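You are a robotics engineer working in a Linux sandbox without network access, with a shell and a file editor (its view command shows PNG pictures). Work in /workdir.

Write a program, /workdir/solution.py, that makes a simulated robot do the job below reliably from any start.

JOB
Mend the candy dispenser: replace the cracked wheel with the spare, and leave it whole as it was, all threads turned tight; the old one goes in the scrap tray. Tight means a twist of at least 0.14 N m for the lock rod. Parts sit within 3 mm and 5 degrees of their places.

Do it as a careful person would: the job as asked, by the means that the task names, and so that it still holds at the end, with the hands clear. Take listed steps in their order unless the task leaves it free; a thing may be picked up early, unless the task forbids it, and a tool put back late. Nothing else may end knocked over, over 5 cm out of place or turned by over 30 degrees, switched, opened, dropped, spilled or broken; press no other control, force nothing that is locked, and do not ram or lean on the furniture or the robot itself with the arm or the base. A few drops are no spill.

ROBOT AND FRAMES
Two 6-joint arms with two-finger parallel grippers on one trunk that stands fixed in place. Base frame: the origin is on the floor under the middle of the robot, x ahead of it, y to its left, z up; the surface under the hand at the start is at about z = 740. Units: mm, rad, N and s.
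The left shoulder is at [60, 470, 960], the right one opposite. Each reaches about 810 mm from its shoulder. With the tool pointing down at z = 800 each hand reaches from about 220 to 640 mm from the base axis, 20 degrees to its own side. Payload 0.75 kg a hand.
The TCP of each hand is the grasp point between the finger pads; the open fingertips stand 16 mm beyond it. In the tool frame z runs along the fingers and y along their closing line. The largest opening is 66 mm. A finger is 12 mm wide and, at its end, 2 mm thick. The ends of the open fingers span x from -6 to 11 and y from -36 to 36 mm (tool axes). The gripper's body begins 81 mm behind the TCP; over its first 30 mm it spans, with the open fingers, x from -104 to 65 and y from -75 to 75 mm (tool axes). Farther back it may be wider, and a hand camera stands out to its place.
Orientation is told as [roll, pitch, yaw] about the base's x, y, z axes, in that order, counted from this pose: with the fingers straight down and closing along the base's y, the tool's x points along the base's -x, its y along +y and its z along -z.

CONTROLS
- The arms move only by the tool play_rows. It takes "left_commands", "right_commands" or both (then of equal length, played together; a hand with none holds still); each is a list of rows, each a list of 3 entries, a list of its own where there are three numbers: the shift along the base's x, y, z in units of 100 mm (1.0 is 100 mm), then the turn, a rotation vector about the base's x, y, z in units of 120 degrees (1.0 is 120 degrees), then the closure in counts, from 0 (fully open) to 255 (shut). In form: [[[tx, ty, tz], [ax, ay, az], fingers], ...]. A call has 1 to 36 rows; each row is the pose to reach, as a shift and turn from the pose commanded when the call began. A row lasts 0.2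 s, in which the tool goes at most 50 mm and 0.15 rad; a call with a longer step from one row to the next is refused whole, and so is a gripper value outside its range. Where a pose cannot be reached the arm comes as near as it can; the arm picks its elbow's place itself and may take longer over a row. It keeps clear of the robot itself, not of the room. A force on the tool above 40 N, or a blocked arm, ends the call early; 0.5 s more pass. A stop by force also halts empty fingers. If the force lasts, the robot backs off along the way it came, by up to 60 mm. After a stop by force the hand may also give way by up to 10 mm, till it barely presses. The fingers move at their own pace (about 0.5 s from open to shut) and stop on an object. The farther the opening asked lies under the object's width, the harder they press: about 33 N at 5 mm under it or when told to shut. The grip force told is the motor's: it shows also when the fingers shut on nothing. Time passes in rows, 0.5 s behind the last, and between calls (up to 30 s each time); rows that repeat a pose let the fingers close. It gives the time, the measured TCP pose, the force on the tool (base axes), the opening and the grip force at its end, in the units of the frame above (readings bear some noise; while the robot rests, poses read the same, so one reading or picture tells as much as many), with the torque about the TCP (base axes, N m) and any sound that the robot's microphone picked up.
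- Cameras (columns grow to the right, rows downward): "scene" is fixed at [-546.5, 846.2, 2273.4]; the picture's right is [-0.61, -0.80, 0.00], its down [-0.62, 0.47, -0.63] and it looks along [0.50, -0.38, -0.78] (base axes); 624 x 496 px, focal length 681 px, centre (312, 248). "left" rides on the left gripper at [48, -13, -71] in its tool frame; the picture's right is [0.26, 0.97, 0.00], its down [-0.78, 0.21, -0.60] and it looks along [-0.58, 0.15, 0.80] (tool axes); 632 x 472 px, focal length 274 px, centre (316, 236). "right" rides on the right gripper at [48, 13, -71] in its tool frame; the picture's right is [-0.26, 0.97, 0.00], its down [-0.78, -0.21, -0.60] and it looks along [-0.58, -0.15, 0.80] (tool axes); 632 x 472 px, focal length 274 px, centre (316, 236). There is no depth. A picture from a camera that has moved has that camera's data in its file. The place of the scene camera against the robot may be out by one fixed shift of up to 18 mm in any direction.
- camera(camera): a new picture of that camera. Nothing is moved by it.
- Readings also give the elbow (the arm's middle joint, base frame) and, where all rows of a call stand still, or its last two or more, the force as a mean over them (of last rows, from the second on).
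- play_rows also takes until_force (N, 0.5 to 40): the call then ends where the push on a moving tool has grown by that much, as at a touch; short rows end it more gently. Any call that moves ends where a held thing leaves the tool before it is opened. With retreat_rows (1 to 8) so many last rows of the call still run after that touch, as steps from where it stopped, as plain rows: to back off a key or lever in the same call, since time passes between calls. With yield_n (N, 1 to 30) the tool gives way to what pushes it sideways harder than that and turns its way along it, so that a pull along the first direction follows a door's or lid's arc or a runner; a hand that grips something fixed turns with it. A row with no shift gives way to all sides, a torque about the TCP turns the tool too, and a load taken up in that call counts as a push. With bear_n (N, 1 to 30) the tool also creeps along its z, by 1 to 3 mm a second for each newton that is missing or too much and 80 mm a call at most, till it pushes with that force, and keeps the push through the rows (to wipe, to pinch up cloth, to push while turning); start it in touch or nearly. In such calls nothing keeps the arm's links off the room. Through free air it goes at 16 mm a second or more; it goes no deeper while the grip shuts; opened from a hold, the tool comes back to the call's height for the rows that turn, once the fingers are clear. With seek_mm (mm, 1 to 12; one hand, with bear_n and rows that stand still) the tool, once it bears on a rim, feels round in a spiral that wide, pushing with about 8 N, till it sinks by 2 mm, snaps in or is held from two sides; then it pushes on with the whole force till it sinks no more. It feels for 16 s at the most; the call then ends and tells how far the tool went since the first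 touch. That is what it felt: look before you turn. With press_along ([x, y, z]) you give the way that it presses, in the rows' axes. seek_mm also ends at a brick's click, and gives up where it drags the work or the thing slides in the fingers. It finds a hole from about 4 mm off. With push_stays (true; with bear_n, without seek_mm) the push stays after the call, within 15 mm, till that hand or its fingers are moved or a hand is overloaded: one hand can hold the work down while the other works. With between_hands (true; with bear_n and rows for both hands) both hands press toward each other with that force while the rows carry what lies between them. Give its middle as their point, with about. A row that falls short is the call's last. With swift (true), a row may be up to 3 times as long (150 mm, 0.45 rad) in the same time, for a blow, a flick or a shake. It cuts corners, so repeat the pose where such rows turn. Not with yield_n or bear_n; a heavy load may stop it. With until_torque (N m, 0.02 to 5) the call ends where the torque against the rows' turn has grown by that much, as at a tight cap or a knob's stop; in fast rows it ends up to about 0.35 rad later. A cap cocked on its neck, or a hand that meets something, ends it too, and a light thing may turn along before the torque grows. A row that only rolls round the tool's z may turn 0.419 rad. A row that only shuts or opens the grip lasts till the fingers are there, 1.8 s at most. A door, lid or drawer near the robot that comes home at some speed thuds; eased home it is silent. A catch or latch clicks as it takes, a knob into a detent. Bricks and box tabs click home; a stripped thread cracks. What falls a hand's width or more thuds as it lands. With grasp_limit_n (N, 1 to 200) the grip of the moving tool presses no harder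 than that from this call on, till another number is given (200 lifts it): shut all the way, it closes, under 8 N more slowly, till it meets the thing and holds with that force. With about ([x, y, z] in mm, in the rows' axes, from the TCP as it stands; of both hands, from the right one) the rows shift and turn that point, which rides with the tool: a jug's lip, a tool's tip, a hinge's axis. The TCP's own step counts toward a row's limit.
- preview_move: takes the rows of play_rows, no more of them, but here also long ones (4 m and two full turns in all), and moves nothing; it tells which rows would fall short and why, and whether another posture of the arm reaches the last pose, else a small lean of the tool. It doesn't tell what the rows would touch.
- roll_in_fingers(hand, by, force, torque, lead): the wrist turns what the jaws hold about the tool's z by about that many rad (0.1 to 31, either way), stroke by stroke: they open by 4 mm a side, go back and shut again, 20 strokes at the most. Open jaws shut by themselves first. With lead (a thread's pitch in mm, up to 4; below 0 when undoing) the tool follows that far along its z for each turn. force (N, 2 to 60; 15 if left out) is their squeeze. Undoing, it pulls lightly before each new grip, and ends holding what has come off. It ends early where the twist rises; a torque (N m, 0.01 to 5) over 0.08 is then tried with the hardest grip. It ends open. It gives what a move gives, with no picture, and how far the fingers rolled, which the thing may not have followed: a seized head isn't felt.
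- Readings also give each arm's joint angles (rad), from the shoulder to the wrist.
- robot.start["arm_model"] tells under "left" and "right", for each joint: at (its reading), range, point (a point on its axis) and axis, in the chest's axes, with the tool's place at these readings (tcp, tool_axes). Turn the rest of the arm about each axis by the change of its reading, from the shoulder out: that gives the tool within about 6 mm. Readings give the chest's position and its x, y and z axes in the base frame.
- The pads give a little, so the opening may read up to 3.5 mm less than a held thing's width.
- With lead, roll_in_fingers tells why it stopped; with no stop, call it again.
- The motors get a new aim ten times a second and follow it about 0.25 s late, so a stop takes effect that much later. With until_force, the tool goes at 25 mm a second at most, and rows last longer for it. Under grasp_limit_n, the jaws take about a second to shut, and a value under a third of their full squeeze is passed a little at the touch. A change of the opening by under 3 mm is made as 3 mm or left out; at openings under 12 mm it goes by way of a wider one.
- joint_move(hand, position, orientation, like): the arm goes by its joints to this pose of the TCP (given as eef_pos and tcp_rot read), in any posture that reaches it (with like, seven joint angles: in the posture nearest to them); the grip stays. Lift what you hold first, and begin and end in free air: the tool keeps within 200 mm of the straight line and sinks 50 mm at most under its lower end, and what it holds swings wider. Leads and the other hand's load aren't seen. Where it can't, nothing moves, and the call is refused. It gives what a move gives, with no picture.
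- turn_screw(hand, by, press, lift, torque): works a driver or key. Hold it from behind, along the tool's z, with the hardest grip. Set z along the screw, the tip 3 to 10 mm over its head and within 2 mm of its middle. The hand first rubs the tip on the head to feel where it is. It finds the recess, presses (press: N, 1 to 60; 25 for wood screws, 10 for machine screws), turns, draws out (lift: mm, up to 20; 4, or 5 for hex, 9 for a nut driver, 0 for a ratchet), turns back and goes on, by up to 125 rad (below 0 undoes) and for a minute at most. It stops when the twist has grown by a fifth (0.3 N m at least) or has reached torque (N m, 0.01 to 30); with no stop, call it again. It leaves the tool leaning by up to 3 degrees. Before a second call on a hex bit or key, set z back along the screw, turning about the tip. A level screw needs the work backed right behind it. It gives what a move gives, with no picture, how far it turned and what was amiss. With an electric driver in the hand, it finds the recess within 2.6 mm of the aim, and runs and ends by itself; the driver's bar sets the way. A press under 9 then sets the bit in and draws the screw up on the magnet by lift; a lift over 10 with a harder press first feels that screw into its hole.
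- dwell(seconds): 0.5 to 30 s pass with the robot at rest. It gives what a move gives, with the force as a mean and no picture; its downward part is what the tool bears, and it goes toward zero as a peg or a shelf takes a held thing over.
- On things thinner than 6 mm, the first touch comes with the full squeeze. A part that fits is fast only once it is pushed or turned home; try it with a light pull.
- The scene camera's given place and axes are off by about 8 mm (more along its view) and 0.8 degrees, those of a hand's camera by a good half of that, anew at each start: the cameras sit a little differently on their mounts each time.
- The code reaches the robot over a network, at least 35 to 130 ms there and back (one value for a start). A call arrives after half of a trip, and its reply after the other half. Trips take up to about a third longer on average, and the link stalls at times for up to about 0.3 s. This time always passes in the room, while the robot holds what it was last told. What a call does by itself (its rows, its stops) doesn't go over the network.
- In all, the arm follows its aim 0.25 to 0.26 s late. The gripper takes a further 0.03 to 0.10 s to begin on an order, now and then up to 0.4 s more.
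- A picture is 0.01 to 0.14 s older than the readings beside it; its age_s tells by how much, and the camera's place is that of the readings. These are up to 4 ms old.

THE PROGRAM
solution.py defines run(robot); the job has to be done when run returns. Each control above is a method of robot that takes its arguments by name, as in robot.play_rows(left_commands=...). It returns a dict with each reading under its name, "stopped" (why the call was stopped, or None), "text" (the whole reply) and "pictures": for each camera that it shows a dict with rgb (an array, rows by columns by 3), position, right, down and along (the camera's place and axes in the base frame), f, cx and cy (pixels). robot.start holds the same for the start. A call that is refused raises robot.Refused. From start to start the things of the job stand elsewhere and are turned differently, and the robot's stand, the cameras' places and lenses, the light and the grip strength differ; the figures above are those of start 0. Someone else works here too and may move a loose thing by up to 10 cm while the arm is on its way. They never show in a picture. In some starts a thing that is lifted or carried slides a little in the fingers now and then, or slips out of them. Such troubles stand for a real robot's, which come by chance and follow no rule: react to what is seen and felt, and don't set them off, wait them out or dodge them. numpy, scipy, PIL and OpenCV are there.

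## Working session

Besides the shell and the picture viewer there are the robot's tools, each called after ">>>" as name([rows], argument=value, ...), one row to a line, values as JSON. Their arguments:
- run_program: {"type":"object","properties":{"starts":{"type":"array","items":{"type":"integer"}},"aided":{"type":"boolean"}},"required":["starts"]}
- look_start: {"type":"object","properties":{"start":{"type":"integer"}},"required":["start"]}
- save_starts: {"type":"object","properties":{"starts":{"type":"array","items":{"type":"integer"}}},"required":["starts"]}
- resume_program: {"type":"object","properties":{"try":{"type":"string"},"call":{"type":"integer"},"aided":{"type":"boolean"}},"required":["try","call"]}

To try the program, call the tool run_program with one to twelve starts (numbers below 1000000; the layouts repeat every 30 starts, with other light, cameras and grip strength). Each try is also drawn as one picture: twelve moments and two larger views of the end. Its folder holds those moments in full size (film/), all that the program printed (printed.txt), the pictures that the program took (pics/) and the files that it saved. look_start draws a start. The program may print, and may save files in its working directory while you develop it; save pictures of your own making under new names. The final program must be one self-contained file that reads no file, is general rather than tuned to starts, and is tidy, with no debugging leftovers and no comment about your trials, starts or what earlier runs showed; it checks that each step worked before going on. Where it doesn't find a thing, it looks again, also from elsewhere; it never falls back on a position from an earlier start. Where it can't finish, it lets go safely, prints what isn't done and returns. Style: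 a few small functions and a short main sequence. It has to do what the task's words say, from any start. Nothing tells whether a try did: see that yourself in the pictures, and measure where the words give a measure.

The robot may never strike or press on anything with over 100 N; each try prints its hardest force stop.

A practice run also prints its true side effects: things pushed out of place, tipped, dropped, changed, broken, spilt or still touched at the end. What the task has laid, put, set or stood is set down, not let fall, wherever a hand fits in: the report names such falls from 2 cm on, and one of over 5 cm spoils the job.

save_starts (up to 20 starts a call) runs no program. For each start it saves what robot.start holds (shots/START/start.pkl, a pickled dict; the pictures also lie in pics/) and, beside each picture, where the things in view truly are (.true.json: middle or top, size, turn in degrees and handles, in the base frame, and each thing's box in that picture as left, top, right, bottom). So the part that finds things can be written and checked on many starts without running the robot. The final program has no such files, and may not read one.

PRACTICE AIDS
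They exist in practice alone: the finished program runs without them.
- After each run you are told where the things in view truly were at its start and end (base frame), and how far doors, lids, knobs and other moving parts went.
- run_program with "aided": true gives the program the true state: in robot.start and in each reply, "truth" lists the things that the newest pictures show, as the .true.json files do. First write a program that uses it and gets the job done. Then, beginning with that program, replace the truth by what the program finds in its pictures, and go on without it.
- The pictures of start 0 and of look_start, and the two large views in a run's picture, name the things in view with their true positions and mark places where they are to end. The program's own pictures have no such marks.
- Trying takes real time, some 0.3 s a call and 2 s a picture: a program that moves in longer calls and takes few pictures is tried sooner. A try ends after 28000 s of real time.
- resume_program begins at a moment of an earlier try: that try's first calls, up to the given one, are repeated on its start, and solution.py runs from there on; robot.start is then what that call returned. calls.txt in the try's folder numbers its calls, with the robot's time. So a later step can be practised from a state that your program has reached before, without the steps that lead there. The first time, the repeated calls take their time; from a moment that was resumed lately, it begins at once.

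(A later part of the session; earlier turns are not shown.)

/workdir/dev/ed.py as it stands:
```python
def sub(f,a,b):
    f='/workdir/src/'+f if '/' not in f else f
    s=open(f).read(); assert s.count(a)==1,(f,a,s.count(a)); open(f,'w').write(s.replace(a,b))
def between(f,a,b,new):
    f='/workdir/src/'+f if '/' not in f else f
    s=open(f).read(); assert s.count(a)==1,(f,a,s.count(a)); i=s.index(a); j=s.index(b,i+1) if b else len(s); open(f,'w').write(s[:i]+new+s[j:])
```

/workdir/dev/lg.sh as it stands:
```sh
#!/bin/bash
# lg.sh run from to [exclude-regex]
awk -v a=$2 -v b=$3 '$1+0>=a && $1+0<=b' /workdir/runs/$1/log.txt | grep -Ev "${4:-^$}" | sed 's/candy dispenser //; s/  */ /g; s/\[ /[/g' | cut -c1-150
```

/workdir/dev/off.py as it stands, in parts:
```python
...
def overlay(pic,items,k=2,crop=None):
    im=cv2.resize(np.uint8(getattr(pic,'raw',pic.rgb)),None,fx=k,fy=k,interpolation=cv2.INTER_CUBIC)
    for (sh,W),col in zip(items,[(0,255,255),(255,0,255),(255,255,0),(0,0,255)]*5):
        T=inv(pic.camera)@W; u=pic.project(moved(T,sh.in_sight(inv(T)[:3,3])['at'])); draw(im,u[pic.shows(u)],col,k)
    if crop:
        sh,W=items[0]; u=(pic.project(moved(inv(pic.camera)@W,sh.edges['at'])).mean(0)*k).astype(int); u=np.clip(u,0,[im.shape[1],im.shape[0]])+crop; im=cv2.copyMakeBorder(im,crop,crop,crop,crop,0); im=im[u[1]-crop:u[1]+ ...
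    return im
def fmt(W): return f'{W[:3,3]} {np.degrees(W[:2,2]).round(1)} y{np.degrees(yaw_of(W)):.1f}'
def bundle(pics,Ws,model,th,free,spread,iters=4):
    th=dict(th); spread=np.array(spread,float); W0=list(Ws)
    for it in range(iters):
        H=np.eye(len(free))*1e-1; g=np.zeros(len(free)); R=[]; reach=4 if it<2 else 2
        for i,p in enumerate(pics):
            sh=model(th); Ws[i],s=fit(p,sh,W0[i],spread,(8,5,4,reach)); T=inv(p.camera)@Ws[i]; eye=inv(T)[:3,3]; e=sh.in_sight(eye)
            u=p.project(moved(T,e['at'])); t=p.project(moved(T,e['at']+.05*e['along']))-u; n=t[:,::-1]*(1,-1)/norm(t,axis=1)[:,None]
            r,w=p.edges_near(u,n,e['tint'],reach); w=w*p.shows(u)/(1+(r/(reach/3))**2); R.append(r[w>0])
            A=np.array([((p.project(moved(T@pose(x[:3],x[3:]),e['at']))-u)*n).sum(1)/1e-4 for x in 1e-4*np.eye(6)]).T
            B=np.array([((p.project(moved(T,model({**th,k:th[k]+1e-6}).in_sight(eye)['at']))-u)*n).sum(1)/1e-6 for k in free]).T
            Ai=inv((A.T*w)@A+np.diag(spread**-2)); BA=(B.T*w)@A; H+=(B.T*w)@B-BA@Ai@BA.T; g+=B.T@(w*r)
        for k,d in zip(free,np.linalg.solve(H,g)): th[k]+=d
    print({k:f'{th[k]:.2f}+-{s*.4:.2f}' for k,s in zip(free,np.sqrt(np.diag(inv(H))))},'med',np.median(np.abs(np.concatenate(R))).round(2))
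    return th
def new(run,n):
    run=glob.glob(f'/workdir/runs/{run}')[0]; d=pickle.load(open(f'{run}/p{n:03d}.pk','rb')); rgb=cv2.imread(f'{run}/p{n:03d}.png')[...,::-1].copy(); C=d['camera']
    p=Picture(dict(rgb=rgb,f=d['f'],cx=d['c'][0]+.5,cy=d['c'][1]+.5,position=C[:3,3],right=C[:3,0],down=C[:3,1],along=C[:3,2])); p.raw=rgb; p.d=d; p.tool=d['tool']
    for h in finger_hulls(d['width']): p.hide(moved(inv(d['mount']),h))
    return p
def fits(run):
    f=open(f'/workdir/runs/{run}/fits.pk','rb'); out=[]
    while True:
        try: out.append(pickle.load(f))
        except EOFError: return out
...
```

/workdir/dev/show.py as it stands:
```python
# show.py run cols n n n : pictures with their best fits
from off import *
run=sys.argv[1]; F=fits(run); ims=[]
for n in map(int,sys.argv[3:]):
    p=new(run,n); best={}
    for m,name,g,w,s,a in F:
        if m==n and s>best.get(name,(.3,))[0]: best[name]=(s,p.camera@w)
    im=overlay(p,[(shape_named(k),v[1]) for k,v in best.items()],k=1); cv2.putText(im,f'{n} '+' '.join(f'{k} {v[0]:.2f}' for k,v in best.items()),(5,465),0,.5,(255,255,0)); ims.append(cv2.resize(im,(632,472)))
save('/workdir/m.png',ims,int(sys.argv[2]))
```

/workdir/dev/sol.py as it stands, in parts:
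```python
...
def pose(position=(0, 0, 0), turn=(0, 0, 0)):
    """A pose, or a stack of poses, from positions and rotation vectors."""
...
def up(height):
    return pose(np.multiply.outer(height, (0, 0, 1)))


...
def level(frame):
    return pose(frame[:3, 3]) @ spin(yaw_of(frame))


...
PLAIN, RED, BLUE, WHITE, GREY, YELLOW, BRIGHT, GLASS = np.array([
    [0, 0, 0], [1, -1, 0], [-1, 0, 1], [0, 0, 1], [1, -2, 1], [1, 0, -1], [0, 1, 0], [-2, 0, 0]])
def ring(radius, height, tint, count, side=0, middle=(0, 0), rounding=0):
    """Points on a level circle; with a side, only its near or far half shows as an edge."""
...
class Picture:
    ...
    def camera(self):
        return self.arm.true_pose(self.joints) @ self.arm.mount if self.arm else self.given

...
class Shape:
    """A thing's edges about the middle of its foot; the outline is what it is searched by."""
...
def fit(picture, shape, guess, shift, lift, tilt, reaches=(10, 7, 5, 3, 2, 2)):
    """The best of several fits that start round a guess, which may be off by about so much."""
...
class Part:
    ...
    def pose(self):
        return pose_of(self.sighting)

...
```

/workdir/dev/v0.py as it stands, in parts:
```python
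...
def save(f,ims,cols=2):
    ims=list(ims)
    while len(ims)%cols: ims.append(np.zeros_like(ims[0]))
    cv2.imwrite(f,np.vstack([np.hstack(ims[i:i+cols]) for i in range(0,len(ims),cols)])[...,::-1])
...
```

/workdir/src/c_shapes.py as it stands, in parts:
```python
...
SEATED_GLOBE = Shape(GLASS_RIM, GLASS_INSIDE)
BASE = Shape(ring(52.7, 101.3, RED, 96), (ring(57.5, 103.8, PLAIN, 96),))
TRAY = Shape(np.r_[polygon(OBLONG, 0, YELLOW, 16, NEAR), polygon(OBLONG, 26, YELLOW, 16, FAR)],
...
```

```bash
cd /workdir && dev/lg.sh 032_start2 83 90 plan| cut -c1-130;  dev/lg.sh 032_start3 125 146 'go |WHEEL' | cut -c1-130; dev/lg.sh 032_start3 179 183 | cut -c1-130; dev/lg.sh 032_start16 128 131 'go |WHEEL' | cut -c1-130;
```

```text
 83 194.6 go 6 [431.7 98.5 923. ][-0. 0.]y-15.2 miss [0.3 -0.5 -0.1]
 84 195.9 TRUE globe [419. 53. 881. -115. 1.]
 84 195.9 jaws 0 2.2 [432.4 97.9 927. ][0. -0.1]y-15.2
 84 195.9 set_down left [320. 420. 740.][0. 0.]y-0.0 
 85 203.4 TRUE globe [322. 420. 817. -115. 0.]
 85 203.4 go 29 [336.8 465.7 864. ][-0. 0.2]y-15.0 miss [-0.1 -0.9 0.6]
 86 203.4 PIC 15 left [336.8 465.7 864. ][-0. 0.2]y-15.0 err [0.1 -0.2 -0.2 1.4 1.3] 1.3
 86 203.4 fit GLOBE (0.62 [318.5 420.4 772.1][-0.2 -0.2]y-0.2) d [-1.4 1.3 1.6] c0.23
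 87 206.2 TRUE globe [323. 420. 783. -115. 0.]
 87 206.2 go 8 [337.6 466.2 829.5][-0.1 0.2]y-15.0 miss [-0.8 0.5 -0.1]
 88 207.6 TRUE globe [322. 420. 782. -115. 0.]
 88 207.6 jaws 23.2 23.2 [337.8 466.2 829.6][-0. 0.2]y-15.0
 89 209.8 go 5 [339.6 465.9 859.4][0.1 0. ]y-15.1 miss [1.8 -0.2 -0.7]
 89 209.8 set_aside brush disc 
 89 209.8 locate left brush disc 
 90 216.1 go 25 [399.8 71.3 963.7][0. 0.2]y-49.6 miss [1.1 0.6 0.7]
125 306.5 TRUE cracked wheel [158. -122. 988. 153. 1.]
126 309.3 TRUE cracked wheel [158. -122. 854. 153. 1.]
127 309.3 PIC 24 right [172.7 -121.7 872.6][-0.2 -0. ]y47.2 err [0.6 -0.8 -3.6 -1. -3.7] 2.6
127 309.3 fit TRAY (1.00 [314.1 -210.7 737.6][0.2 -0. ]y-79.1) d [-8.4 20.8 -2.4] c0.55
127 309.3 fit TRAY (0.67 [336.7 -214.3 740. ][0. -0.]y10.9) d [14.3 17.2 -0. ] c0.45
127 309.3 survey (scrap tray) 
128 317.2 TRUE cracked wheel [408. -430. 1051. 106. 0.]
129 317.2 PIC 25 right [419.8 -439.9 1070. ][0.1 -0.1]y0.2 err [0.6 -0.8 -3.6 -1. -3.7] 2.6
130 321.1 TRUE cracked wheel [406. -192. 1051. 106. 1.]
131 321.1 PIC 26 right [420.6 -200.6 1069.1][0. 0.1]y-0.2 err [0.6 -0.8 -3.6 -1. -3.7] 2.6
131 321.1 fit TRAY (0.37 [714. 123.7 740. ][-0. -0.]y-58.7) d [9. -6.3 0. ] c0.22
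131 321.1 fit TRAY (0.38 [708.9 130.9 740. ][0. -0.]y27.0) d [3.9 0.9 0. ] c0.36
131 321.1 fit TRAY (0.00 [320. -215. 740.][0. 0.]y-75.5) d [0. 0. 0.] c0.30
131 321.1 fit TRAY (0.00 [320. -215. 740.][0. 0.]y14.5) d [0. 0. 0.] c0.27
132 324.8 TRUE cracked wheel [216. -156. 1051. 106. 1.]
133 324.8 PIC 27 right [230.8 -160.3 1070.2][0. -0.1]y-0.1 err [0.6 -0.8 -3.6 -1. -3.7] 2.6
133 324.8 fit TRAY (0.14 [282.5 43.4 739.9][0. 0.]y-88.4) d [-17.5 -1.6 -0.1] c0.39
133 324.8 fit TRAY (0.20 [271.1 48.5 740. ][0. -0.]y0.9) d [-28.9 3.5 -0. ] c0.45
133 324.8 fit TRAY (0.22 [245.2 93.4 740. ][0. 0.]y-66.6) d [5.2 -6.6 -0. ] c0.50
133 324.8 fit TRAY (0.22 [214.8 75.7 739.9][0. 0.]y38.3) d [-25.2 -24.3 -0.1] c0.44
133 324.8 fit TRAY (0.48 [293.3 126.1 740.1][0. -0.]y-113.1) d [-1.7 21.1 0.1] c0.54
133 324.8 fit TRAY (0.35 [275.7 99.5 740. ][-0. -0.]y-8.8) d [-19.3 -5.5 -0. ] c0.57
134 330.4 TRUE cracked wheel [220. -464. 1049. 106. 1.]
135 330.4 PIC 28 right [230.3 -470.4 1070.4][-0.3 -0.2]y-0.1 err [0.6 -0.8 -3.6 -1. -3.7] 2.6
135 330.4 fit TRAY (0.78 [307.3 -203.2 740.9][0.1 -0.2]y-79.0) d [-2.7 1.8 0.9] c1.00
135 330.4 fit TRAY (0.62 [295.3 -194.1 739.9][-0. -0.]y10.6) d [-14.7 10.9 -0.1] c0.83
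137 334.1 PIC 29 left [418.9 440.8 1068.1][-0.2 -0. ]y-0.3 err [0.1 -0.1 1.1 0.2 2.4] 1.0
137 334.1 fit TRAY (0.51 [345.1 760.5 740.2][0. -0.]y0.4) d [25.1 5.5 0.2] c0.40
137 334.1 fit TRAY (0.52 [319.2 770.2 740.3][0.1 0.1]y90.5) d [-0.8 15.2 0.3] c0.38
137 334.1 fit TRAY (0.55 [483.6 708.2 739.8][0.2 0. ]y-89.4) d [-6.4 3.2 -0.2] c0.33
137 334.1 fit TRAY (0.44 [493.5 718. 740.1][0.3 -0.1]y0.7) d [3.5 13. 0.1] c0.27
137 334.1 fit TRAY (0.45 [697.6 108.7 739.5][0. -0.]y-65.7) d [-2.4 13.7 -0.5] c0.33
137 334.1 fit TRAY (0.60 [693.9 90.9 739.6][-0.2 -0.6]y-2.1) d [-6.1 -4.1 -0.4] c0.22
139 338.7 PIC 30 left [419.2 200.1 1068.7][-0.3 0.5]y-0.2 err [0.1 -0.1 1.1 0.2 2.4] 1.0
139 338.7 fit TRAY (0.30 [302. 313.4 740. ][-0. 0.]y-65.4) d [-13. 8.4 0. ] c0.52
139 338.7 fit TRAY (0.31 [297.2 301.1 739.9][-0. 0.]y22.9) d [-17.8 -3.9 -0.1] c0.60
139 338.7 fit TRAY (0.55 [705.8 327.1 740.1][0.5 0. ]y14.0) d [20.8 12.1 0.1] c0.16
139 338.7 fit TRAY (0.48 [689.9 278.9 740.3][0.9 0.2]y86.8) d [4.9 -36.1 0.3] c0.33
139 338.7 fit TRAY (0.44 [799.5 135.6 740.3][0.1 0.1]y-39.4) d [4.5 -14.4 0.3] c0.44
139 338.7 fit TRAY (0.44 [785.6 133.5 739.5][0.4 0.1]y51.0) d [-9.4 -16.5 -0.5] c0.37
141 343.1 PIC 31 left [231.1 160.6 1070.5][-0. -0.1]y0.1 err [0.1 -0.1 1.1 0.2 2.4] 1.0
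141 343.1 fit TRAY (1.00 [301.9 -205.9 740.1][0.2 -0.1]y-78.5) d [-3.1 -5.9 0.1] c0.72
141 343.1 fit TRAY (0.97 [290.2 -198.4 739.8][0.2 -0. ]y11.5) d [-14.8 1.6 -0.2] c0.73
141 343.1 fit TRAY (0.22 [325. 320.4 740.1][-0. 0.]y-137.4) d [5. 10.4 0.1] c0.69
141 343.1 fit TRAY (0.22 [310.3 320.8 738.5][0.4 0.4]y-45.9) d [-9.7 10.8 -1.5] c0.46
141 343.1 fit TRAY (0.43 [287.7 104.2 738.7][0.2 -0.1]y-19.5) d [-7.3 9.2 -1.3] c0.48
141 343.1 fit TRAY (0.42 [298. 97.4 737. ][0.1 -0.1]y58.0) d [3. 2.4 -3. ] c0.57
143 348.5 PIC 32 left [230.2 470.5 1071. ][0. 0.3]y0.1 err [0.1 -0.1 1.1 0.2 2.4] 1.0
143 348.5 fit TRAY (0.20 [336.8 310.8 738.6][0.4 -0.5]y-129.8) d [16.8 0.8 -1.4] c0.60
143 348.5 fit TRAY (0.15 [338.9 300. 740.2][0. -0.]y-34.7) d [18.9 -10. 0.2] c0.54
143 348.5 fit TRAY (0.25 [105.1 751.2 740.4][0. 0.1]y-60.9) d [0.1 16.2 0.4] c0.65
143 348.5 fit TRAY (0.21 [95.6 741.2 740.1][-0. -0.]y31.7) d [-9.4 6.2 0.1] c0.59
143 348.5 fit TRAY (0.00 [275. 110. 740.][0. 0.]y-64.0) d [0. 0. 0.] c0.52
143 348.5 fit TRAY (0.12 [274.3 112. 739.9][-0.1 -0. ]y18.9) d [-0.7 2. -0.1] c0.55
143 348.5 survey -> (scrap tray)
144 355.3 TRUE cracked wheel [388. -318. 854. 154. 1.]
145 355.3 PIC 33 right [401. -323.8 872.8][-0.4 -0.1]y47.7 err [0.6 -0.8 -3.6 -1. -3.7] 2.6
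145 355.3 fit TRAY (0.47 [347. -202.5 740.3][0. -0.]y-79.3) d [-0.4 5.7 0.3] c0.42
145 355.3 fit TRAY (0.37 [346.5 -203.9 740.1][-0. -0.]y10.7) d [-0.8 4.3 0.1] c0.38
145 355.3 survey (scrap tray) 
146 361.9 TRUE cracked wheel [408. -431. 1051. 106. 0.]
179 436.4 PIC 50 left [230.3 470.5 1070.5][-0.1 -0.1]y-0.0 err [0.1 -0.1 1.1 0.2 2.4] 1.0
179 436.4 fit TRAY (0.20 [336.7 309.9 739.6][0.1 -0.2]y-131.2) d [16.7 -0.1 -0.4] c0.61
179 436.4 fit TRAY (0.16 [338.8 299.3 740.3][0.1 -0. ]y-34.4) d [18.8 -10.7 0.3] c0.54
179 436.4 fit TRAY (0.19 [106.3 732.2 740. ][-0.1 -0.2]y-48.0) d [-3.7 2.2 0. ] c0.77
179 436.4 fit TRAY (0.22 [106.3 724.7 739.9][-0.1 -0.4]y39.7) d [-3.7 -5.3 -0.1] c0.75
179 436.4 fit TRAY (0.00 [275. 105. 740.][0. 0.]y-64.1) d [0. 0. 0.] c0.52
179 436.4 fit TRAY (0.19 [272.8 111.1 739.8][-0.2 -0. ]y16.0) d [-2.2 6.1 -0.2] c0.56
179 436.4 survey -> (scrap tray)
179 436.4 TROUBLE the scrap tray is not to be seen
179 436.4 recover the scrap tray is not to be seen 
180 438.8 jaws 61.4 61.2 [230.3 470.6 1070.5][-0.1 -0.1]y-0.0
181 441.0 go 5 [229.8 470.8 1109. ][-0.3 -0.1]y0.1 miss [-0.6 0.2 -1.4]
182 441.8 scrap cracked wheel 
182 441.8 fetch right cracked wheel <24> 
182 441.8 plan right cracked wheel <24> 
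182 441.8 plan -> ([-2.1 2.1 26. ][-0. 0.]y135.0 [306.5 -203.9 744. ][0. 0.]y-79.1)
182 441.8 locate right cracked wheel 
183 443.8 go 3 [228.6 470.3 1071.5][-0.3 -0. ]y-0.0 miss [-1.4 0.3 1.5]
128 315.9 TRUE cracked wheel [235. -130. 896. -29. 0.]
129 317.7 TRUE cracked wheel [234. -130. 854. -29. 0.]
130 317.7 PIC 24 right [249.4 -134.2 873.4][-0. 0.3]y37.6 err [-0.1 -0.1 -3.6 -1.7 -0.2] 0.5
130 317.7 fit TRAY (0.27 [356.9 -294.4 739.8][0. -0.]y-65.1) d [1. -8.1 -0.2] c0.74
130 317.7 fit TRAY (0.23 [360.2 -287.1 740.2][0. -0.]y25.9) d [4.3 -0.9 0.2] c0.70
130 317.7 survey (scrap tray) 
131 325.2 TRUE cracked wheel [410. -430. 1050. -67. 1.]
```

```bash
cd /workdir && for r in runs/032_*; do echo $r; grep -E "TRUE spare" $r/log.txt | head -2 | sed 's/  */ /g' | tr '\n' ';';  grep -cE "TRUE scrap" $r/log.txt; done; dev/lg.sh 032_start8 113 132 'plan' | cut -c1-130; dev/lg.sh 032_start8 172 180 'plan' | cut -c1-130
```

```text
runs/032_start0
 1 1.5 TRUE spare [267. -77. 751. 164. 0.];146 359.9 TRUE spare [268. -77. 751. 164. 0.];1
runs/032_start1
 1 1.7 TRUE spare [289. -22. 751. 43. 0.];201 505.4 TRUE spare [288. -21. 751. 43. 0.];1
runs/032_start16
 1 2.0 TRUE spare [ 222. 15. 751. -135. 0.];1
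runs/032_start2
 1 1.8 TRUE spare [ 365. -155. 751. -28. 0.];143 339.7 TRUE spare [ 311. -124. 779. -28. 0.];3
runs/032_start29
 1 2.1 TRUE spare [ 339. -205. 751. -59. 0.];1
runs/032_start3
 1 1.6 TRUE spare [461. 97. 751. 143. 0.];1
runs/032_start5
 1 1.9 TRUE spare [437. -26. 751. -53. 0.];166 395.6 TRUE spare [436. -26. 751. -53. 0.];1
runs/032_start8
 1 1.8 TRUE spare [264. -8. 751. 9. 0.];149 370.6 TRUE spare [263. -9. 751. 9. 0.];1
113 268.6 jaws 41.3 41.8 [447.7 114.1 868.6][0.3 -0.1]y-55.4
114 271.3 go 7 [447.9 113.6 836.9][0.2 -0. ]y-55.3 miss [0.9 -0. 0.7]
115 272.6 TRUE cracked wheel [442. 122. 821. -39. 0.]
115 272.6 jaws 0 22.1 [447.4 113.8 835.6][0.2 -0. ]y-55.3
115 272.6 set_down left [280. 120. 740.][0. 0.]y-70.5 
116 276.9 STOPPED stopped in row 16 (left hand): the held thing left the tool; the commanded pose is now the measured one
116 276.9 SOUND thud
116 276.9 TRUE cracked wheel [293. 120. 751. -57. 0.]
116 276.9 TROUBLE stopped in row 16 (left hand): the held thing left the tool; the commanded pose is now the measured one
116 276.9 recover stopped in row 16 (left hand): the held thing left the tool; the commanded pose is now the measured one 
117 278.4 jaws 41.3 41.1 [283.4 114.7 906.3][-0.1 -0.1]y-84.8
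118 280.6 go 5 [285.1 112.2 947.7][0.5 -1.2]y-85.0 miss [1.6 -2.5 9.4]
119 281.4 scrap cracked wheel 
119 281.4 fetch right cracked wheel <24> 
119 281.4 locate right cracked wheel 
120 288.6 go 26 [228.8 470.5 1069. ][-0.3 0.1]y-0.4 miss [-1.2 0.5 -1. ]
122 297.5 go 35 [271.3 83. 871.4][-0.1 -0.3]y69.3 miss [-2.4 -11.2 0.4]
123 297.5 PIC 21 right [271.3 83. 871.4][-0.1 -0.3]y69.3 err [-0. -0.3 -1. 0.1 1. ] 1.5
123 297.5 fit WHEEL_RED (0.83 [297.6 117.6 741.6][-0.3 -0.2]y-57.6) d [-0.1 -0. 1.6] c0.82
123 297.5 pick right cracked wheel [0.3 -0.3 26.4][-12. 12.]y135.0 
124 304.0 go 22 [298. 108.5 799.9][3.6 16.6]y77.5 miss [4. 1. 2.8]
125 304.0 PIC 22 right [298. 108.5 799.9][3.6 16.6]y77.5 err [0.2 -0.4 -0.8 0.2 0.9] 2.3
125 304.0 fit WHEEL_RED (0.88 [296.4 118.2 741.2][0.1 0.2]y-57.5) d [0.2 1.1 1.2] c0.68
126 305.6 jaws 41.3 41.1 [299.2 111. 804.1][3.8 16.9]y77.4
127 308.2 go 7 [299.3 120.6 771.1][4.2 17.5]y77.6 miss [2.7 2.1 4.3]
128 310.0 go 3 [296. 114.5 781.9][3.6 16.3]y77.5 miss [0.4 0.3 0.8]
129 312.0 go 4 [298. 118.8 767.4][3.6 16.1]y77.5 miss [1.4 0.3 0.6]
130 313.4 TRUE cracked wheel [295. 121. 754. -57. 0.]
130 313.4 jaws 0 22.8 [298.6 120.1 770.6][3.6 16.3]y77.6
130 313.4 fetch -> [475.4 -160.4 744. ][0. 0.]y-95.4
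130 313.4 locate right scrap tray 
131 321.5 TRUE cracked wheel [359. -54. 934. -97. 17.]
132 323.7 TRUE cracked wheel [359. -54. 859. -97. 17.]
132 323.7 go 35 [366.1 -52. 874.9][0. -0.1]y36.5 miss [2.7 0.7 1.9]
172 427.8 PIC 31 left [447.1 115.2 903.1][0.5 -0.5]y-39.5 err [0. -0.7 -2. -0.9 0.8] -1.4
172 427.8 fit DISC_GREY (0.81 [444.9 117. 880.9][0.3 0.1]y-39.7) d [0.5 -0.2 -0.3] c0.63
172 427.8 fit BASE (0.00 [444.7 116.6 740. ][0. 0.]y-39.4) d [0. 0. 0.] c0.00
172 427.8 locate left dispenser 
173 432.9 TRUE brush disc [523. 255. 909. -43. 1.]
173 432.9 go 16 [529.3 245.9 922.2][-0.1 -0. ]y-42.7 miss [0.2 0.5 0.2]
174 432.9 PIC 32 left [529.3 245.9 922.2][-0.1 -0. ]y-42.7 err [0. -0.7 -2. -0.9 0.8] -1.4
174 432.9 fit DISC_GREY (0.82 [527. 247.9 900. ][0.6 -0.5]y-43.0) d [-0. -0. 0.] c-0.13
174 432.9 fit BASE (0.28 [448.9 154. 739.6][-0. -0.]y-39.4) d [-0.8 2.4 -0.4] c0.20
174 432.9 fit BASE (0.62 [446.3 114.8 740.7][0. 0.]y-39.4) d [1.6 -1.8 0.7] c0.43
174 432.9 fit BASE (0.20 [463.5 208.9 739.6][-0. -0.]y-39.4) d [3.8 2.3 -0.4] c0.14
174 432.9 survey (dispenser) 
175 440.4 TRUE brush disc [221. 475. 1057. -1. 1.]
175 440.4 go 24 [229.8 470.4 1069.7][-0.4 0.1]y-0.2 miss [-0.2 0.4 -0.3]
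176 444.2 go 9 [420.1 -439.2 1069.2][0.1 -0. ]y0.3 miss [0.1 0.8 -0.8]
177 444.2 PIC 33 right [420.1 -439.2 1069.2][0.1 -0. ]y0.3 err [0.3 -0.4 -0.9 -0. 0.9] 2.1
177 444.2 fit BASE (0.42 [445.4 -218.6 738.9][0.6 -0.1]y-39.4) d [-4.6 1.4 -1.1] c0.37
177 444.2 fit BASE (0.36 [456.4 -189.3 738.6][0. 0.]y-39.4) d [-3.6 0.7 -1.4] c0.34
178 447.9 go 11 [421.1 -200.3 1072.6][-0.2 0.1]y-0.3 miss [1.1 -0.3 2.6]
179 447.9 PIC 34 right [421.1 -200.3 1072.6][-0.2 0.1]y-0.3 err [0.3 -0.4 -0.9 -0. 0.9] 2.1
179 447.9 fit BASE (0.55 [423.5 47.9 742.3][0.1 -1.1]y-39.4) d [3.5 2.9 2.3] c0.52
179 447.9 fit BASE (0.37 [451.1 -161.1 740. ][0.2 -0.9]y-39.4) d [1.1 3.9 0. ] c0.42
179 447.9 fit BASE (0.50 [623.7 55.2 741. ][1.1 0.7]y-39.4) d [-1.3 0.2 1. ] c0.42
180 451.5 go 9 [231.3 -159.9 1068.2][0. 0.3]y0.4 miss [1.3 0.1 -1.8]
```

```bash
cd /workdir/dev && python3 show.py 032_start8 2 31 32 && cp ../m.png ../m1.png && python3 show.py 032_start16 2 24 28 && python3 -c "
import cv2,numpy as np
cv2.imwrite('../m.png',np.vstack([cv2.imread('../m1.png'),cv2.imread('../m.png')]))"; grep -h "fit BASE" ../runs/032_start{1,5}/log.txt | awk '$5>"(0.55"' | sed 's/  */ /g' | cut -c1-100 | head -30
```

```text
105 248.8 fit BASE (0.66 [487.4 139.4 738.6][ 0.2 -0.1]y-81.3) d [ 0.2 -0.2 -1.4] c0.96
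116 276.4 fit BASE (0.91 [485. 143.5 739.7][ 1.1 -0.9]y-81.3) d [-5. -1.5 -0.3] c0.80
118 280.2 fit BASE (0.74 [488.3 139.9 735.3][-0. 0.]y-81.3) d [-1.7 -0.1 -4.7] c0.96
120 283.7 fit BASE (0.68 [488.8 139.2 736.8][ 0.8 -0. ]y-81.3) d [-1.2 -0.8 -3.2] c0.98
124 296.6 fit BASE (0.72 [487.1 139.7 739.1][ 0.5 -0.3]y-81.3) d [-1.6 -0.1 -0.9] c0.97
126 300.3 fit BASE (0.97 [487.9 139. 739.8][-0.1 -0.1]y-81.3) d [-0.3 0.1 -0.2] c0.93
203 510.4 fit BASE (0.92 [488. 138.6 739.3][-0. 0.]y-81.5) d [-0.1 0.1 -0.7] c0.53
215 533.9 fit BASE (0.77 [488.2 139.2 738.9][ 0.5 -0.4]y-81.5) d [ 0.2 0.6 -1.1] c0.97
224 553.7 fit BASE (0.83 [487.8 139.2 739.8][0. 0.]y-81.5) d [-1. 0.1 -0.2] c0.02
112 260.6 fit BASE (0.77 [470.5 140.4 739. ][-1.8 0.6]y-91.3) d [ 2.6 -0.9 -1. ] c0.96
114 264.6 fit BASE (0.92 [468.4 141.6 740.1][-0.2 -0.1]y-91.3) d [1.1 0.1 0.1] c0.93
186 444.4 fit BASE (0.86 [467.5 141.5 739.7][-0. -0.]y-91.3) d [-0.1 -0.2 -0.3] c0.72
198 467.6 fit BASE (0.81 [466.5 141.7 739.2][ 0.7 -0.2]y-91.3) d [-1. 0.3 -0.8] c0.98
207 489.5 fit BASE (0.84 [468.1 141.4 740.1][-0. -0.]y-91.4) d [-0.1 0.1 0.1] c0.45
```

View /workdir/m.png

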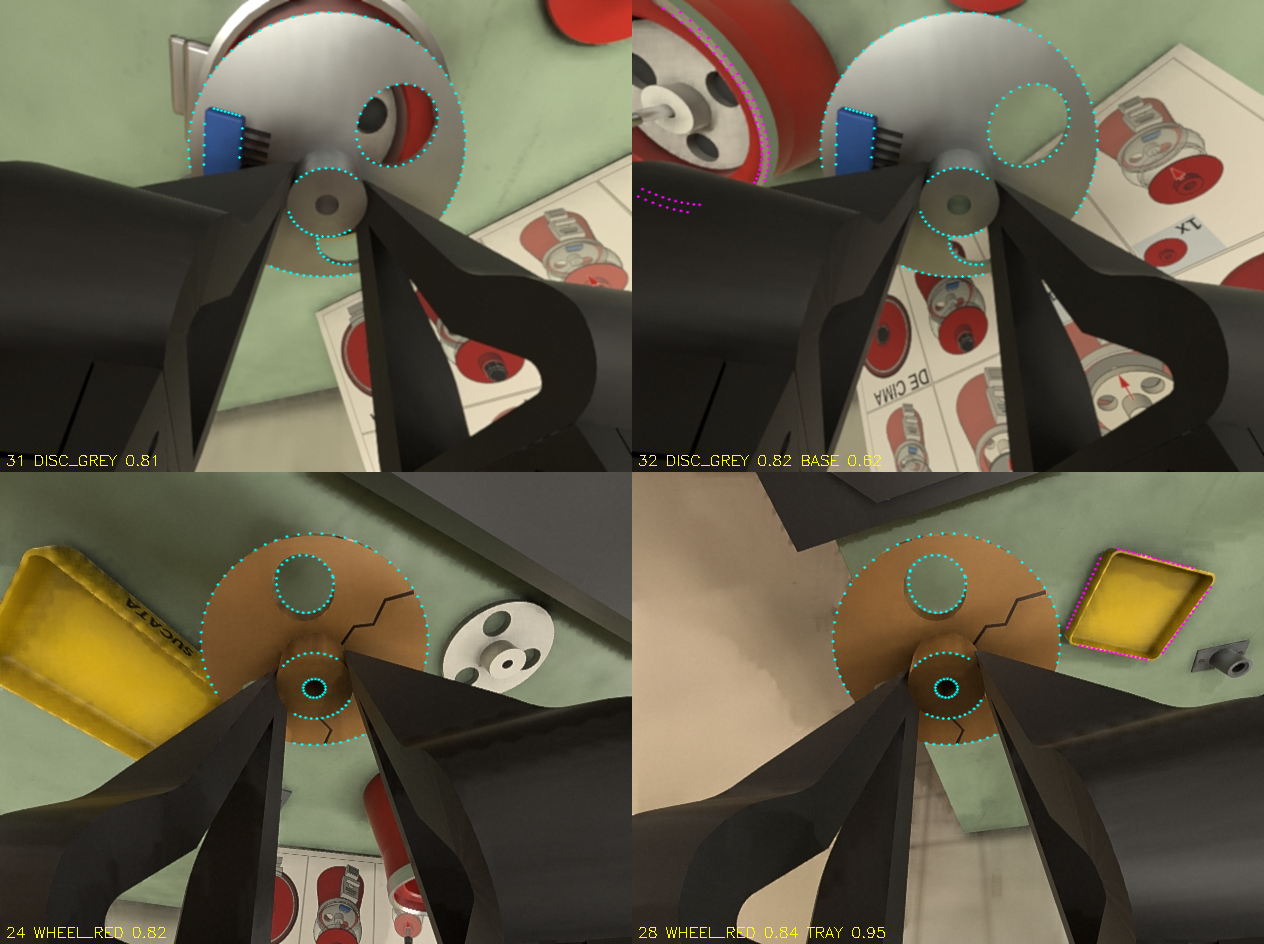

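```bash
cd /workdir/dev && cat > t.py <<'E'
from off import *
import os
ims=[]
for run in sorted(os.listdir('/workdir/runs')):
    if not any(run.startswith(a) for a in ('030','032')) or not os.path.exists(f'/workdir/runs/{run}/fits.pk'): continue
    for m,name,g,w,s,a in fits(run):
        if name=='BASE' and s>.6:
            p=new(run,m); im=overlay(p,[(BASE,p.camera@w)],k=2,crop=200).copy(); cv2.putText(im,f'{run} {m} {s:.2f}',(5,15),0,.5,(255,255,0)); ims.append(im); break
save('/workdir/m.png',ims[:8],4)
E
python3 t.py
```

```text
(no output)
```

View /workdir/m.png

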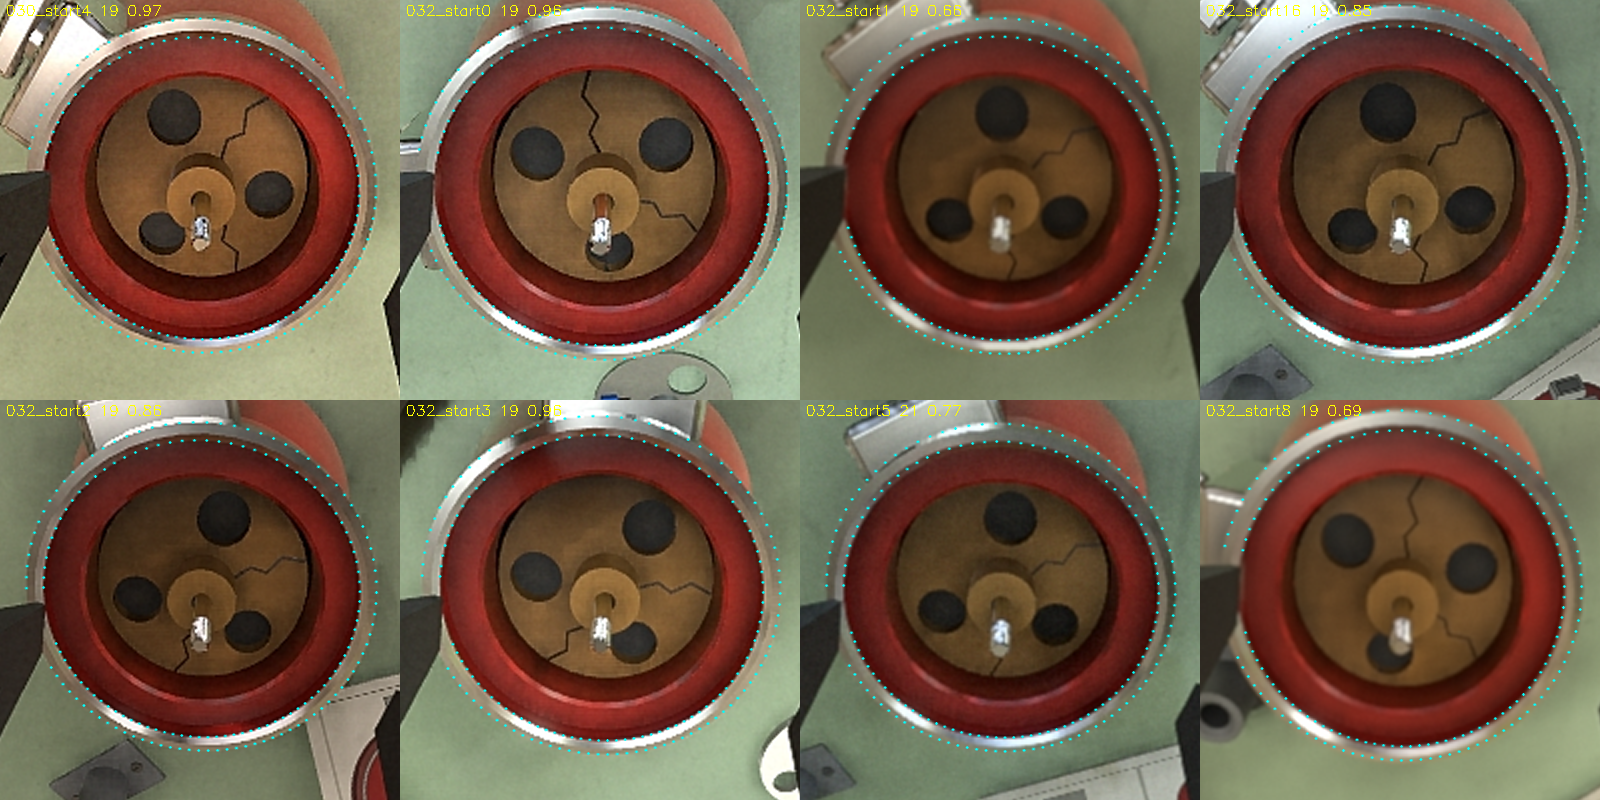

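```bash
cd /workdir/dev && cat >> off.py <<'E'
def allfits(*pre):
    import os
    for run in sorted(os.listdir('/workdir/runs')):
        if any(run.startswith(a) for a in pre) and os.path.exists(f'/workdir/runs/{run}/fits.pk'):
            for f in fits(run): yield (run,)+f
E
sed -i 's/Ws\[i\],s=fit(p,sh,W0\[i\],spread,(8,5,4,reach))/s,Ws[i]=fit_from(p,sh,W0[i],spread,np.zeros(6),(5,4,reach))/' off.py
cat > t.py <<'E'
from off import *
P=[];W=[];seen={}
for run,m,name,g,w,s,a in allfits('029','030','032'):
    if name=='BASE' and s>.6 and norm(w[:3,3])<330 and seen.setdefault(run,0)<4:
        seen[run]+=1; p=new(run,m); p.a=a; p.s=s
        if p.d['width']<40: continue
        P.append(p); W.append(p.camera@w)
model=lambda t: Shape(ring(52.7, 101.3, RED, 96), (ring(t['r1'], t['z1'], PLAIN, 36),ring(t['r2'], t['z2'], -RED, 72)))
th=bundle(P,list(W),model,dict(r1=57.5,z1=103.8,r2=40.7,z2=94),['r1','z1','r2','z2'],[2,2,1,.003,.003,1e-4])
for p,w in zip(P,W):
    g=level(w@up(101))@up(-101); g[2,3]=740; s,f=fit(p,model(th),g@pose((2,-2,0)),*p.a); print(f'{p.s:.2f} {s:.2f}',fmt(w@up(101)),fmt(f@up(101)))
E
python3 t.py
```

```text
{'r1': '57.69+-0.01', 'z1': '103.38+-0.04', 'r2': '40.98+-0.01', 'z2': '92.03+-0.03'} med 0.18
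0.88 0.88 [329.73 173.23 840.61] [-0.1  0.1] y-98.2 [329.85 173.12 840.38] [-0.2  0. ] y-98.2
0.93 0.98 [329.59 173.76 840.97] [-0.2 -0.1] y-98.2 [329.65 173.73 841.  ] [-0.2 -0.1] y-98.2
0.98 0.98 [349.5  176.97 840.56] [-0.2 -0. ] y-69.0 [349.6  176.89 840.43] [-0.2 -0.1] y-69.0
0.97 0.99 [349.42 176.85 841.21] [-0.1  0. ] y-69.0 [349.43 176.83 841.24] [-0.2  0. ] y-69.0
0.97 0.98 [349.95 176.15 840.74] [-0.2  0. ] y-68.8 [350.04 176.11 840.73] [-0.  -0.1] y-68.8
0.98 0.99 [349.83 176.26 840.82] [-0.2  0.1] y-68.8 [349.84 176.24 840.84] [-0.3  0. ] y-68.8
0.98 1.00 [347.96 177.55 840.8 ] [-0.1 -0. ] y-69.0 [348.02 177.54 840.81] [ 0.  -0.1] y-69.0
0.96 0.96 [290.11 210.29 840.7 ] [0.1 0. ] y-29.7 [290.27 210.2  840.56] [ 0.1 -0. ] y-29.7
1.00 1.00 [290.13 210.35 841.16] [-0.1 -0.1] y-29.7 [290.18 210.33 841.22] [-0.1 -0.1] y-29.7
0.97 0.97 [290.48 210.59 840.62] [-0.2  0. ] y-29.5 [290.64 210.49 840.54] [-0.1 -0.1] y-29.5
0.66 0.84 [487.85 139.36 839.61] [ 0.2 -0.1] y-81.3 [488.14 139.23 839.41] [0. 0.] y-81.3
0.72 0.85 [487.89 139.16 840.06] [ 0.5 -0.3] y-81.3 [488.04 139.06 839.81] [-0.  -0.3] y-81.3
0.97 0.98 [487.86 138.77 840.83] [-0.1 -0.1] y-81.3 [487.91 138.74 840.82] [ 0.  -0.2] y-81.3
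0.85 0.93 [396.89  79.24 840.37] [-0.2  0.1] y-83.6 [397.05  79.14 840.22] [-0.1  0.1] y-83.6
0.98 0.99 [397.16  79.08 841.  ] [-0.  -0.1] y-83.5 [397.23  79.06 841.07] [ 0.1 -0.1] y-83.5
0.86 0.90 [414.43  51.6  840.78] [-0.1  0.1] y-112.0 [414.53  51.52 840.62] [-0.1 -0.1] y-112.0
0.95 0.98 [414.52  51.84 840.92] [-0.2 -0.1] y-112.0 [414.55  51.78 840.95] [-0.2 -0.2] y-112.0
0.96 0.98 [269.95 106.27 840.65] [-0.1 -0.1] y-141.3 [270.07 106.21 840.47] [-0.1 -0.1] y-141.3
0.99 0.99 [269.71 106.63 840.97] [-0.1  0. ] y-141.3 [269.75 106.58 840.98] [-0.2  0. ] y-141.3
0.77 0.82 [467.28 141.5  839.95] [-1.8  0.6] y-91.3 [468.41 141.06 840.03] [0.1 0.1] y-91.3
0.92 0.95 [468.06 141.47 841.06] [-0.2 -0.1] y-91.3 [468.11 141.42 841.08] [-0.1 -0.2] y-91.3
0.81 0.89 [467.76 141.4  840.17] [ 0.7 -0.2] y-91.3 [467.8  141.35 840.13] [ 0.6 -0.1] y-91.3
0.69 0.87 [445.59 115.81 839.45] [-0.4  0.1] y-40.1 [446.05 115.63 838.99] [-0.6  0.2] y-40.1
1.00 0.99 [445.58 115.78 841.14] [ 0.  -0.2] y-40.1 [445.61 115.73 841.13] [-0.1 -0.3] y-40.1
0.74 0.89 [445.59 115.61 839.5 ] [-0.2  0.2] y-40.0 [445.94 115.52 839.2 ] [-0.4  0.3] y-40.0
```

```bash
cd /workdir/dev && python3 - <<'E'
from ed import *
sub('c_shapes.py','(ring(57.5, 103.8, PLAIN, 96),))','(ring(57.7, 103.4, PLAIN, 36), ring(41, 92, -RED, 72)))')
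E
./lg.sh 032_start29 3 18 'go |TRAY|PIC' | cut -c1-110;  python3 show.py 032_start29 2 1 2 5 6
```

```text
 4 7.7 fit LID (0.22 [470.7 -318.1 911.9][-0.2 0.3]y0.0) d [0.7 1.9 -0.1] c0.31
 4 7.7 fit LID (0.27 [424.2 -318.9 910.6][-0.7 -0.5]y-0.0) d [-0.8 1.1 -1.4] c0.27
 4 7.7 fit LID (0.00 [490. -185. 912.][0. 0.]y0.0) d [0. 0. 0.] c0.18
 4 7.7 fit WHEEL_WHITE (0.16 [414.7 -177.7 740.9][0.1 0.2]y13.9) d [-0.3 2.3 0.9] c0.49
 4 7.7 fit WHEEL_WHITE (0.16 [510.5 -117.2 742.8][-0.3 -0.7]y15.7) d [0.5 2.8 2.8] c0.35
 4 7.7 fit WHEEL_WHITE (0.09 [606.5 -193.7 741.4][0.3 0.1]y11.8) d [1.5 1.3 1.4] c0.33
 6 12.4 fit LID (0.37 [501.2 -73.3 908.5][-0.8 0.5]y0.0) d [1.2 -3.3 -3.5] c0.41
 6 12.4 fit LID (0.33 [434. -23.7 909.5][-0.2 -0.2]y-0.0) d [-1. 1.3 -2.5] c0.34
 6 12.4 fit LID (0.22 [453.7 -237.7 912.1][-0.2 0. ]y0.0) d [-1.3 -2.7 0.1] c0.26
 6 12.4 fit WHEEL_WHITE (1.00 [344.8 -230.2 739.6][-0. 3.3]y59.4) d [-0.2 -0.2 -0.4] c0.99
 8 16.6 fit LID (0.00 [350. -5. 912.][0. 0.]y0.0) d [0. 0. 0.] c0.62
 8 16.6 fit LID (0.19 [390.7 -196.3 906.6][1.2 -0.8]y0.0) d [-4.3 -1.3 -5.4] c0.34
 8 16.6 fit LID (0.21 [308.3 -58.4 913.5][0.3 0.1]y-0.0) d [3.3 1.6 1.5] c0.28
 8 16.6 fit WHEEL_WHITE (0.89 [358.2 -220.2 741. ][-2.6 1.6]y60.0) d [-1.8 -0.2 1. ] c0.90
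 10 22.2 fit WHEEL_WHITE (0.86 [342.6 -218.3 733.9][0.4 1.8]y60.0) d [2.6 1.7 -6.1] c0.78
 11 26.5 TRUE leaflet [603. 190. 873. -102. 0.]
 12 26.5 fit LID (0.35 [611.5 353.6 911.8][0.9 1.1]y-0.0) d [1.5 3.6 -0.2] c0.46
 12 26.5 fit LID (0.32 [487.4 300.8 912.5][0.3 0.1]y-0.0) d [2.4 0.8 0.5] c0.45
 12 26.5 fit LID (0.40 [549.4 362.5 910.2][-0. -0.5]y-0.0) d [-0.6 -2.5 -1.8] c0.35
 12 26.5 fit WHEEL_WHITE (0.37 [670. 309.7 740.4][1.8 -0.1]y19.8) d [0. -0.3 0.4] c0.35
 12 26.5 fit WHEEL_WHITE (0.35 [549.8 302.3 744.4][0. 0.6]y-5.2) d [-0.2 -2.7 4.4] c0.45
 12 26.5 fit WHEEL_WHITE (0.34 [677.8 338.8 742.7][0.1 -0.3]y97.1) d [2.8 -1.2 2.7] c0.33
 14 31.5 fit LID (0.51 [649. 379.3 913.5][-0. 0.2]y0.0) d [-1. 4.3 1.5] c0.36
 14 31.5 fit LID (0.23 [495.3 133.1 911.4][-0.1 0.2]y0.0) d [-4.7 3.1 -0.6] c0.33
 14 31.5 fit LID (0.00 [445. -35. 912.][0. 0.]y0.0) d [0. 0. 0.] c0.31
 14 31.5 fit WHEEL_WHITE (0.41 [717. 434.4 742. ][0.6 -0.6]y52.8) d [2. -0.6 2. ] c0.30
 14 31.5 fit WHEEL_WHITE (0.20 [665.5 310.1 740. ][-0. -0.1]y68.6) d [0.5 0.1 -0. ] c0.39
 14 31.5 fit WHEEL_WHITE (0.26 [578.1 345.7 740.2][-0. -0.1]y107.3) d [-1.9 0.7 0.2] c0.39
 16 36.2 fit LID (0.37 [399.8 64.9 913.4][-0.6 0.1]y0.0) d [-0.2 -0.1 1.4] c0.44
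 16 36.2 fit LID (0.00 [340. 20. 912.][0. 0.]y0.0) d [0. 0. 0.] c0.44
 16 36.2 fit LID (0.41 [420.7 125.3 913. ][1.5 -0.4]y0.0) d [-4.3 0.3 1. ] c0.36
 16 36.2 fit WHEEL_WHITE (0.79 [346.1 -184. 731.4][-1.1 -2.5]y59.2) d [1.1 -4. -8.6] c0.60
 18 42.3 fit LID (0.36 [548.3 303.4 910.4][-1.4 -0.5]y-0.0) d [-1.7 -1.6 -1.6] c0.36
 18 42.3 fit LID (0.17 [128. 623.8 911.3][0. -0.1]y0.0) d [-2. -1.2 -0.7] c0.35
 18 42.3 fit LID (0.28 [411.7 379.5 912.3][1.3 0.7]y-0.0) d [1.7 -0.5 0.3] c0.30
 18 42.3 fit WHEEL_WHITE (0.08 [182.6 852.5 741.9][0. 0.4]y89.2) d [2.6 2.5 1.9] c0.32
 18 42.3 fit WHEEL_WHITE (0.24 [552.6 292.8 738.2][0.4 0.2]y18.0) d [-2.4 -2.2 -1.8] c0.30
 18 42.3 fit WHEEL_WHITE (0.12 [181.4 685.5 742.8][0.2 0. ]y20.3) d [1.4 5.5 2.8] c0.25
 18 42.3 survey -> (spare wheel scrap tray)
 18 42.3 take_off_lid 
 18 42.3 Traceback (most recent call last):
 18 42.3 END cpu 11.303609315
```

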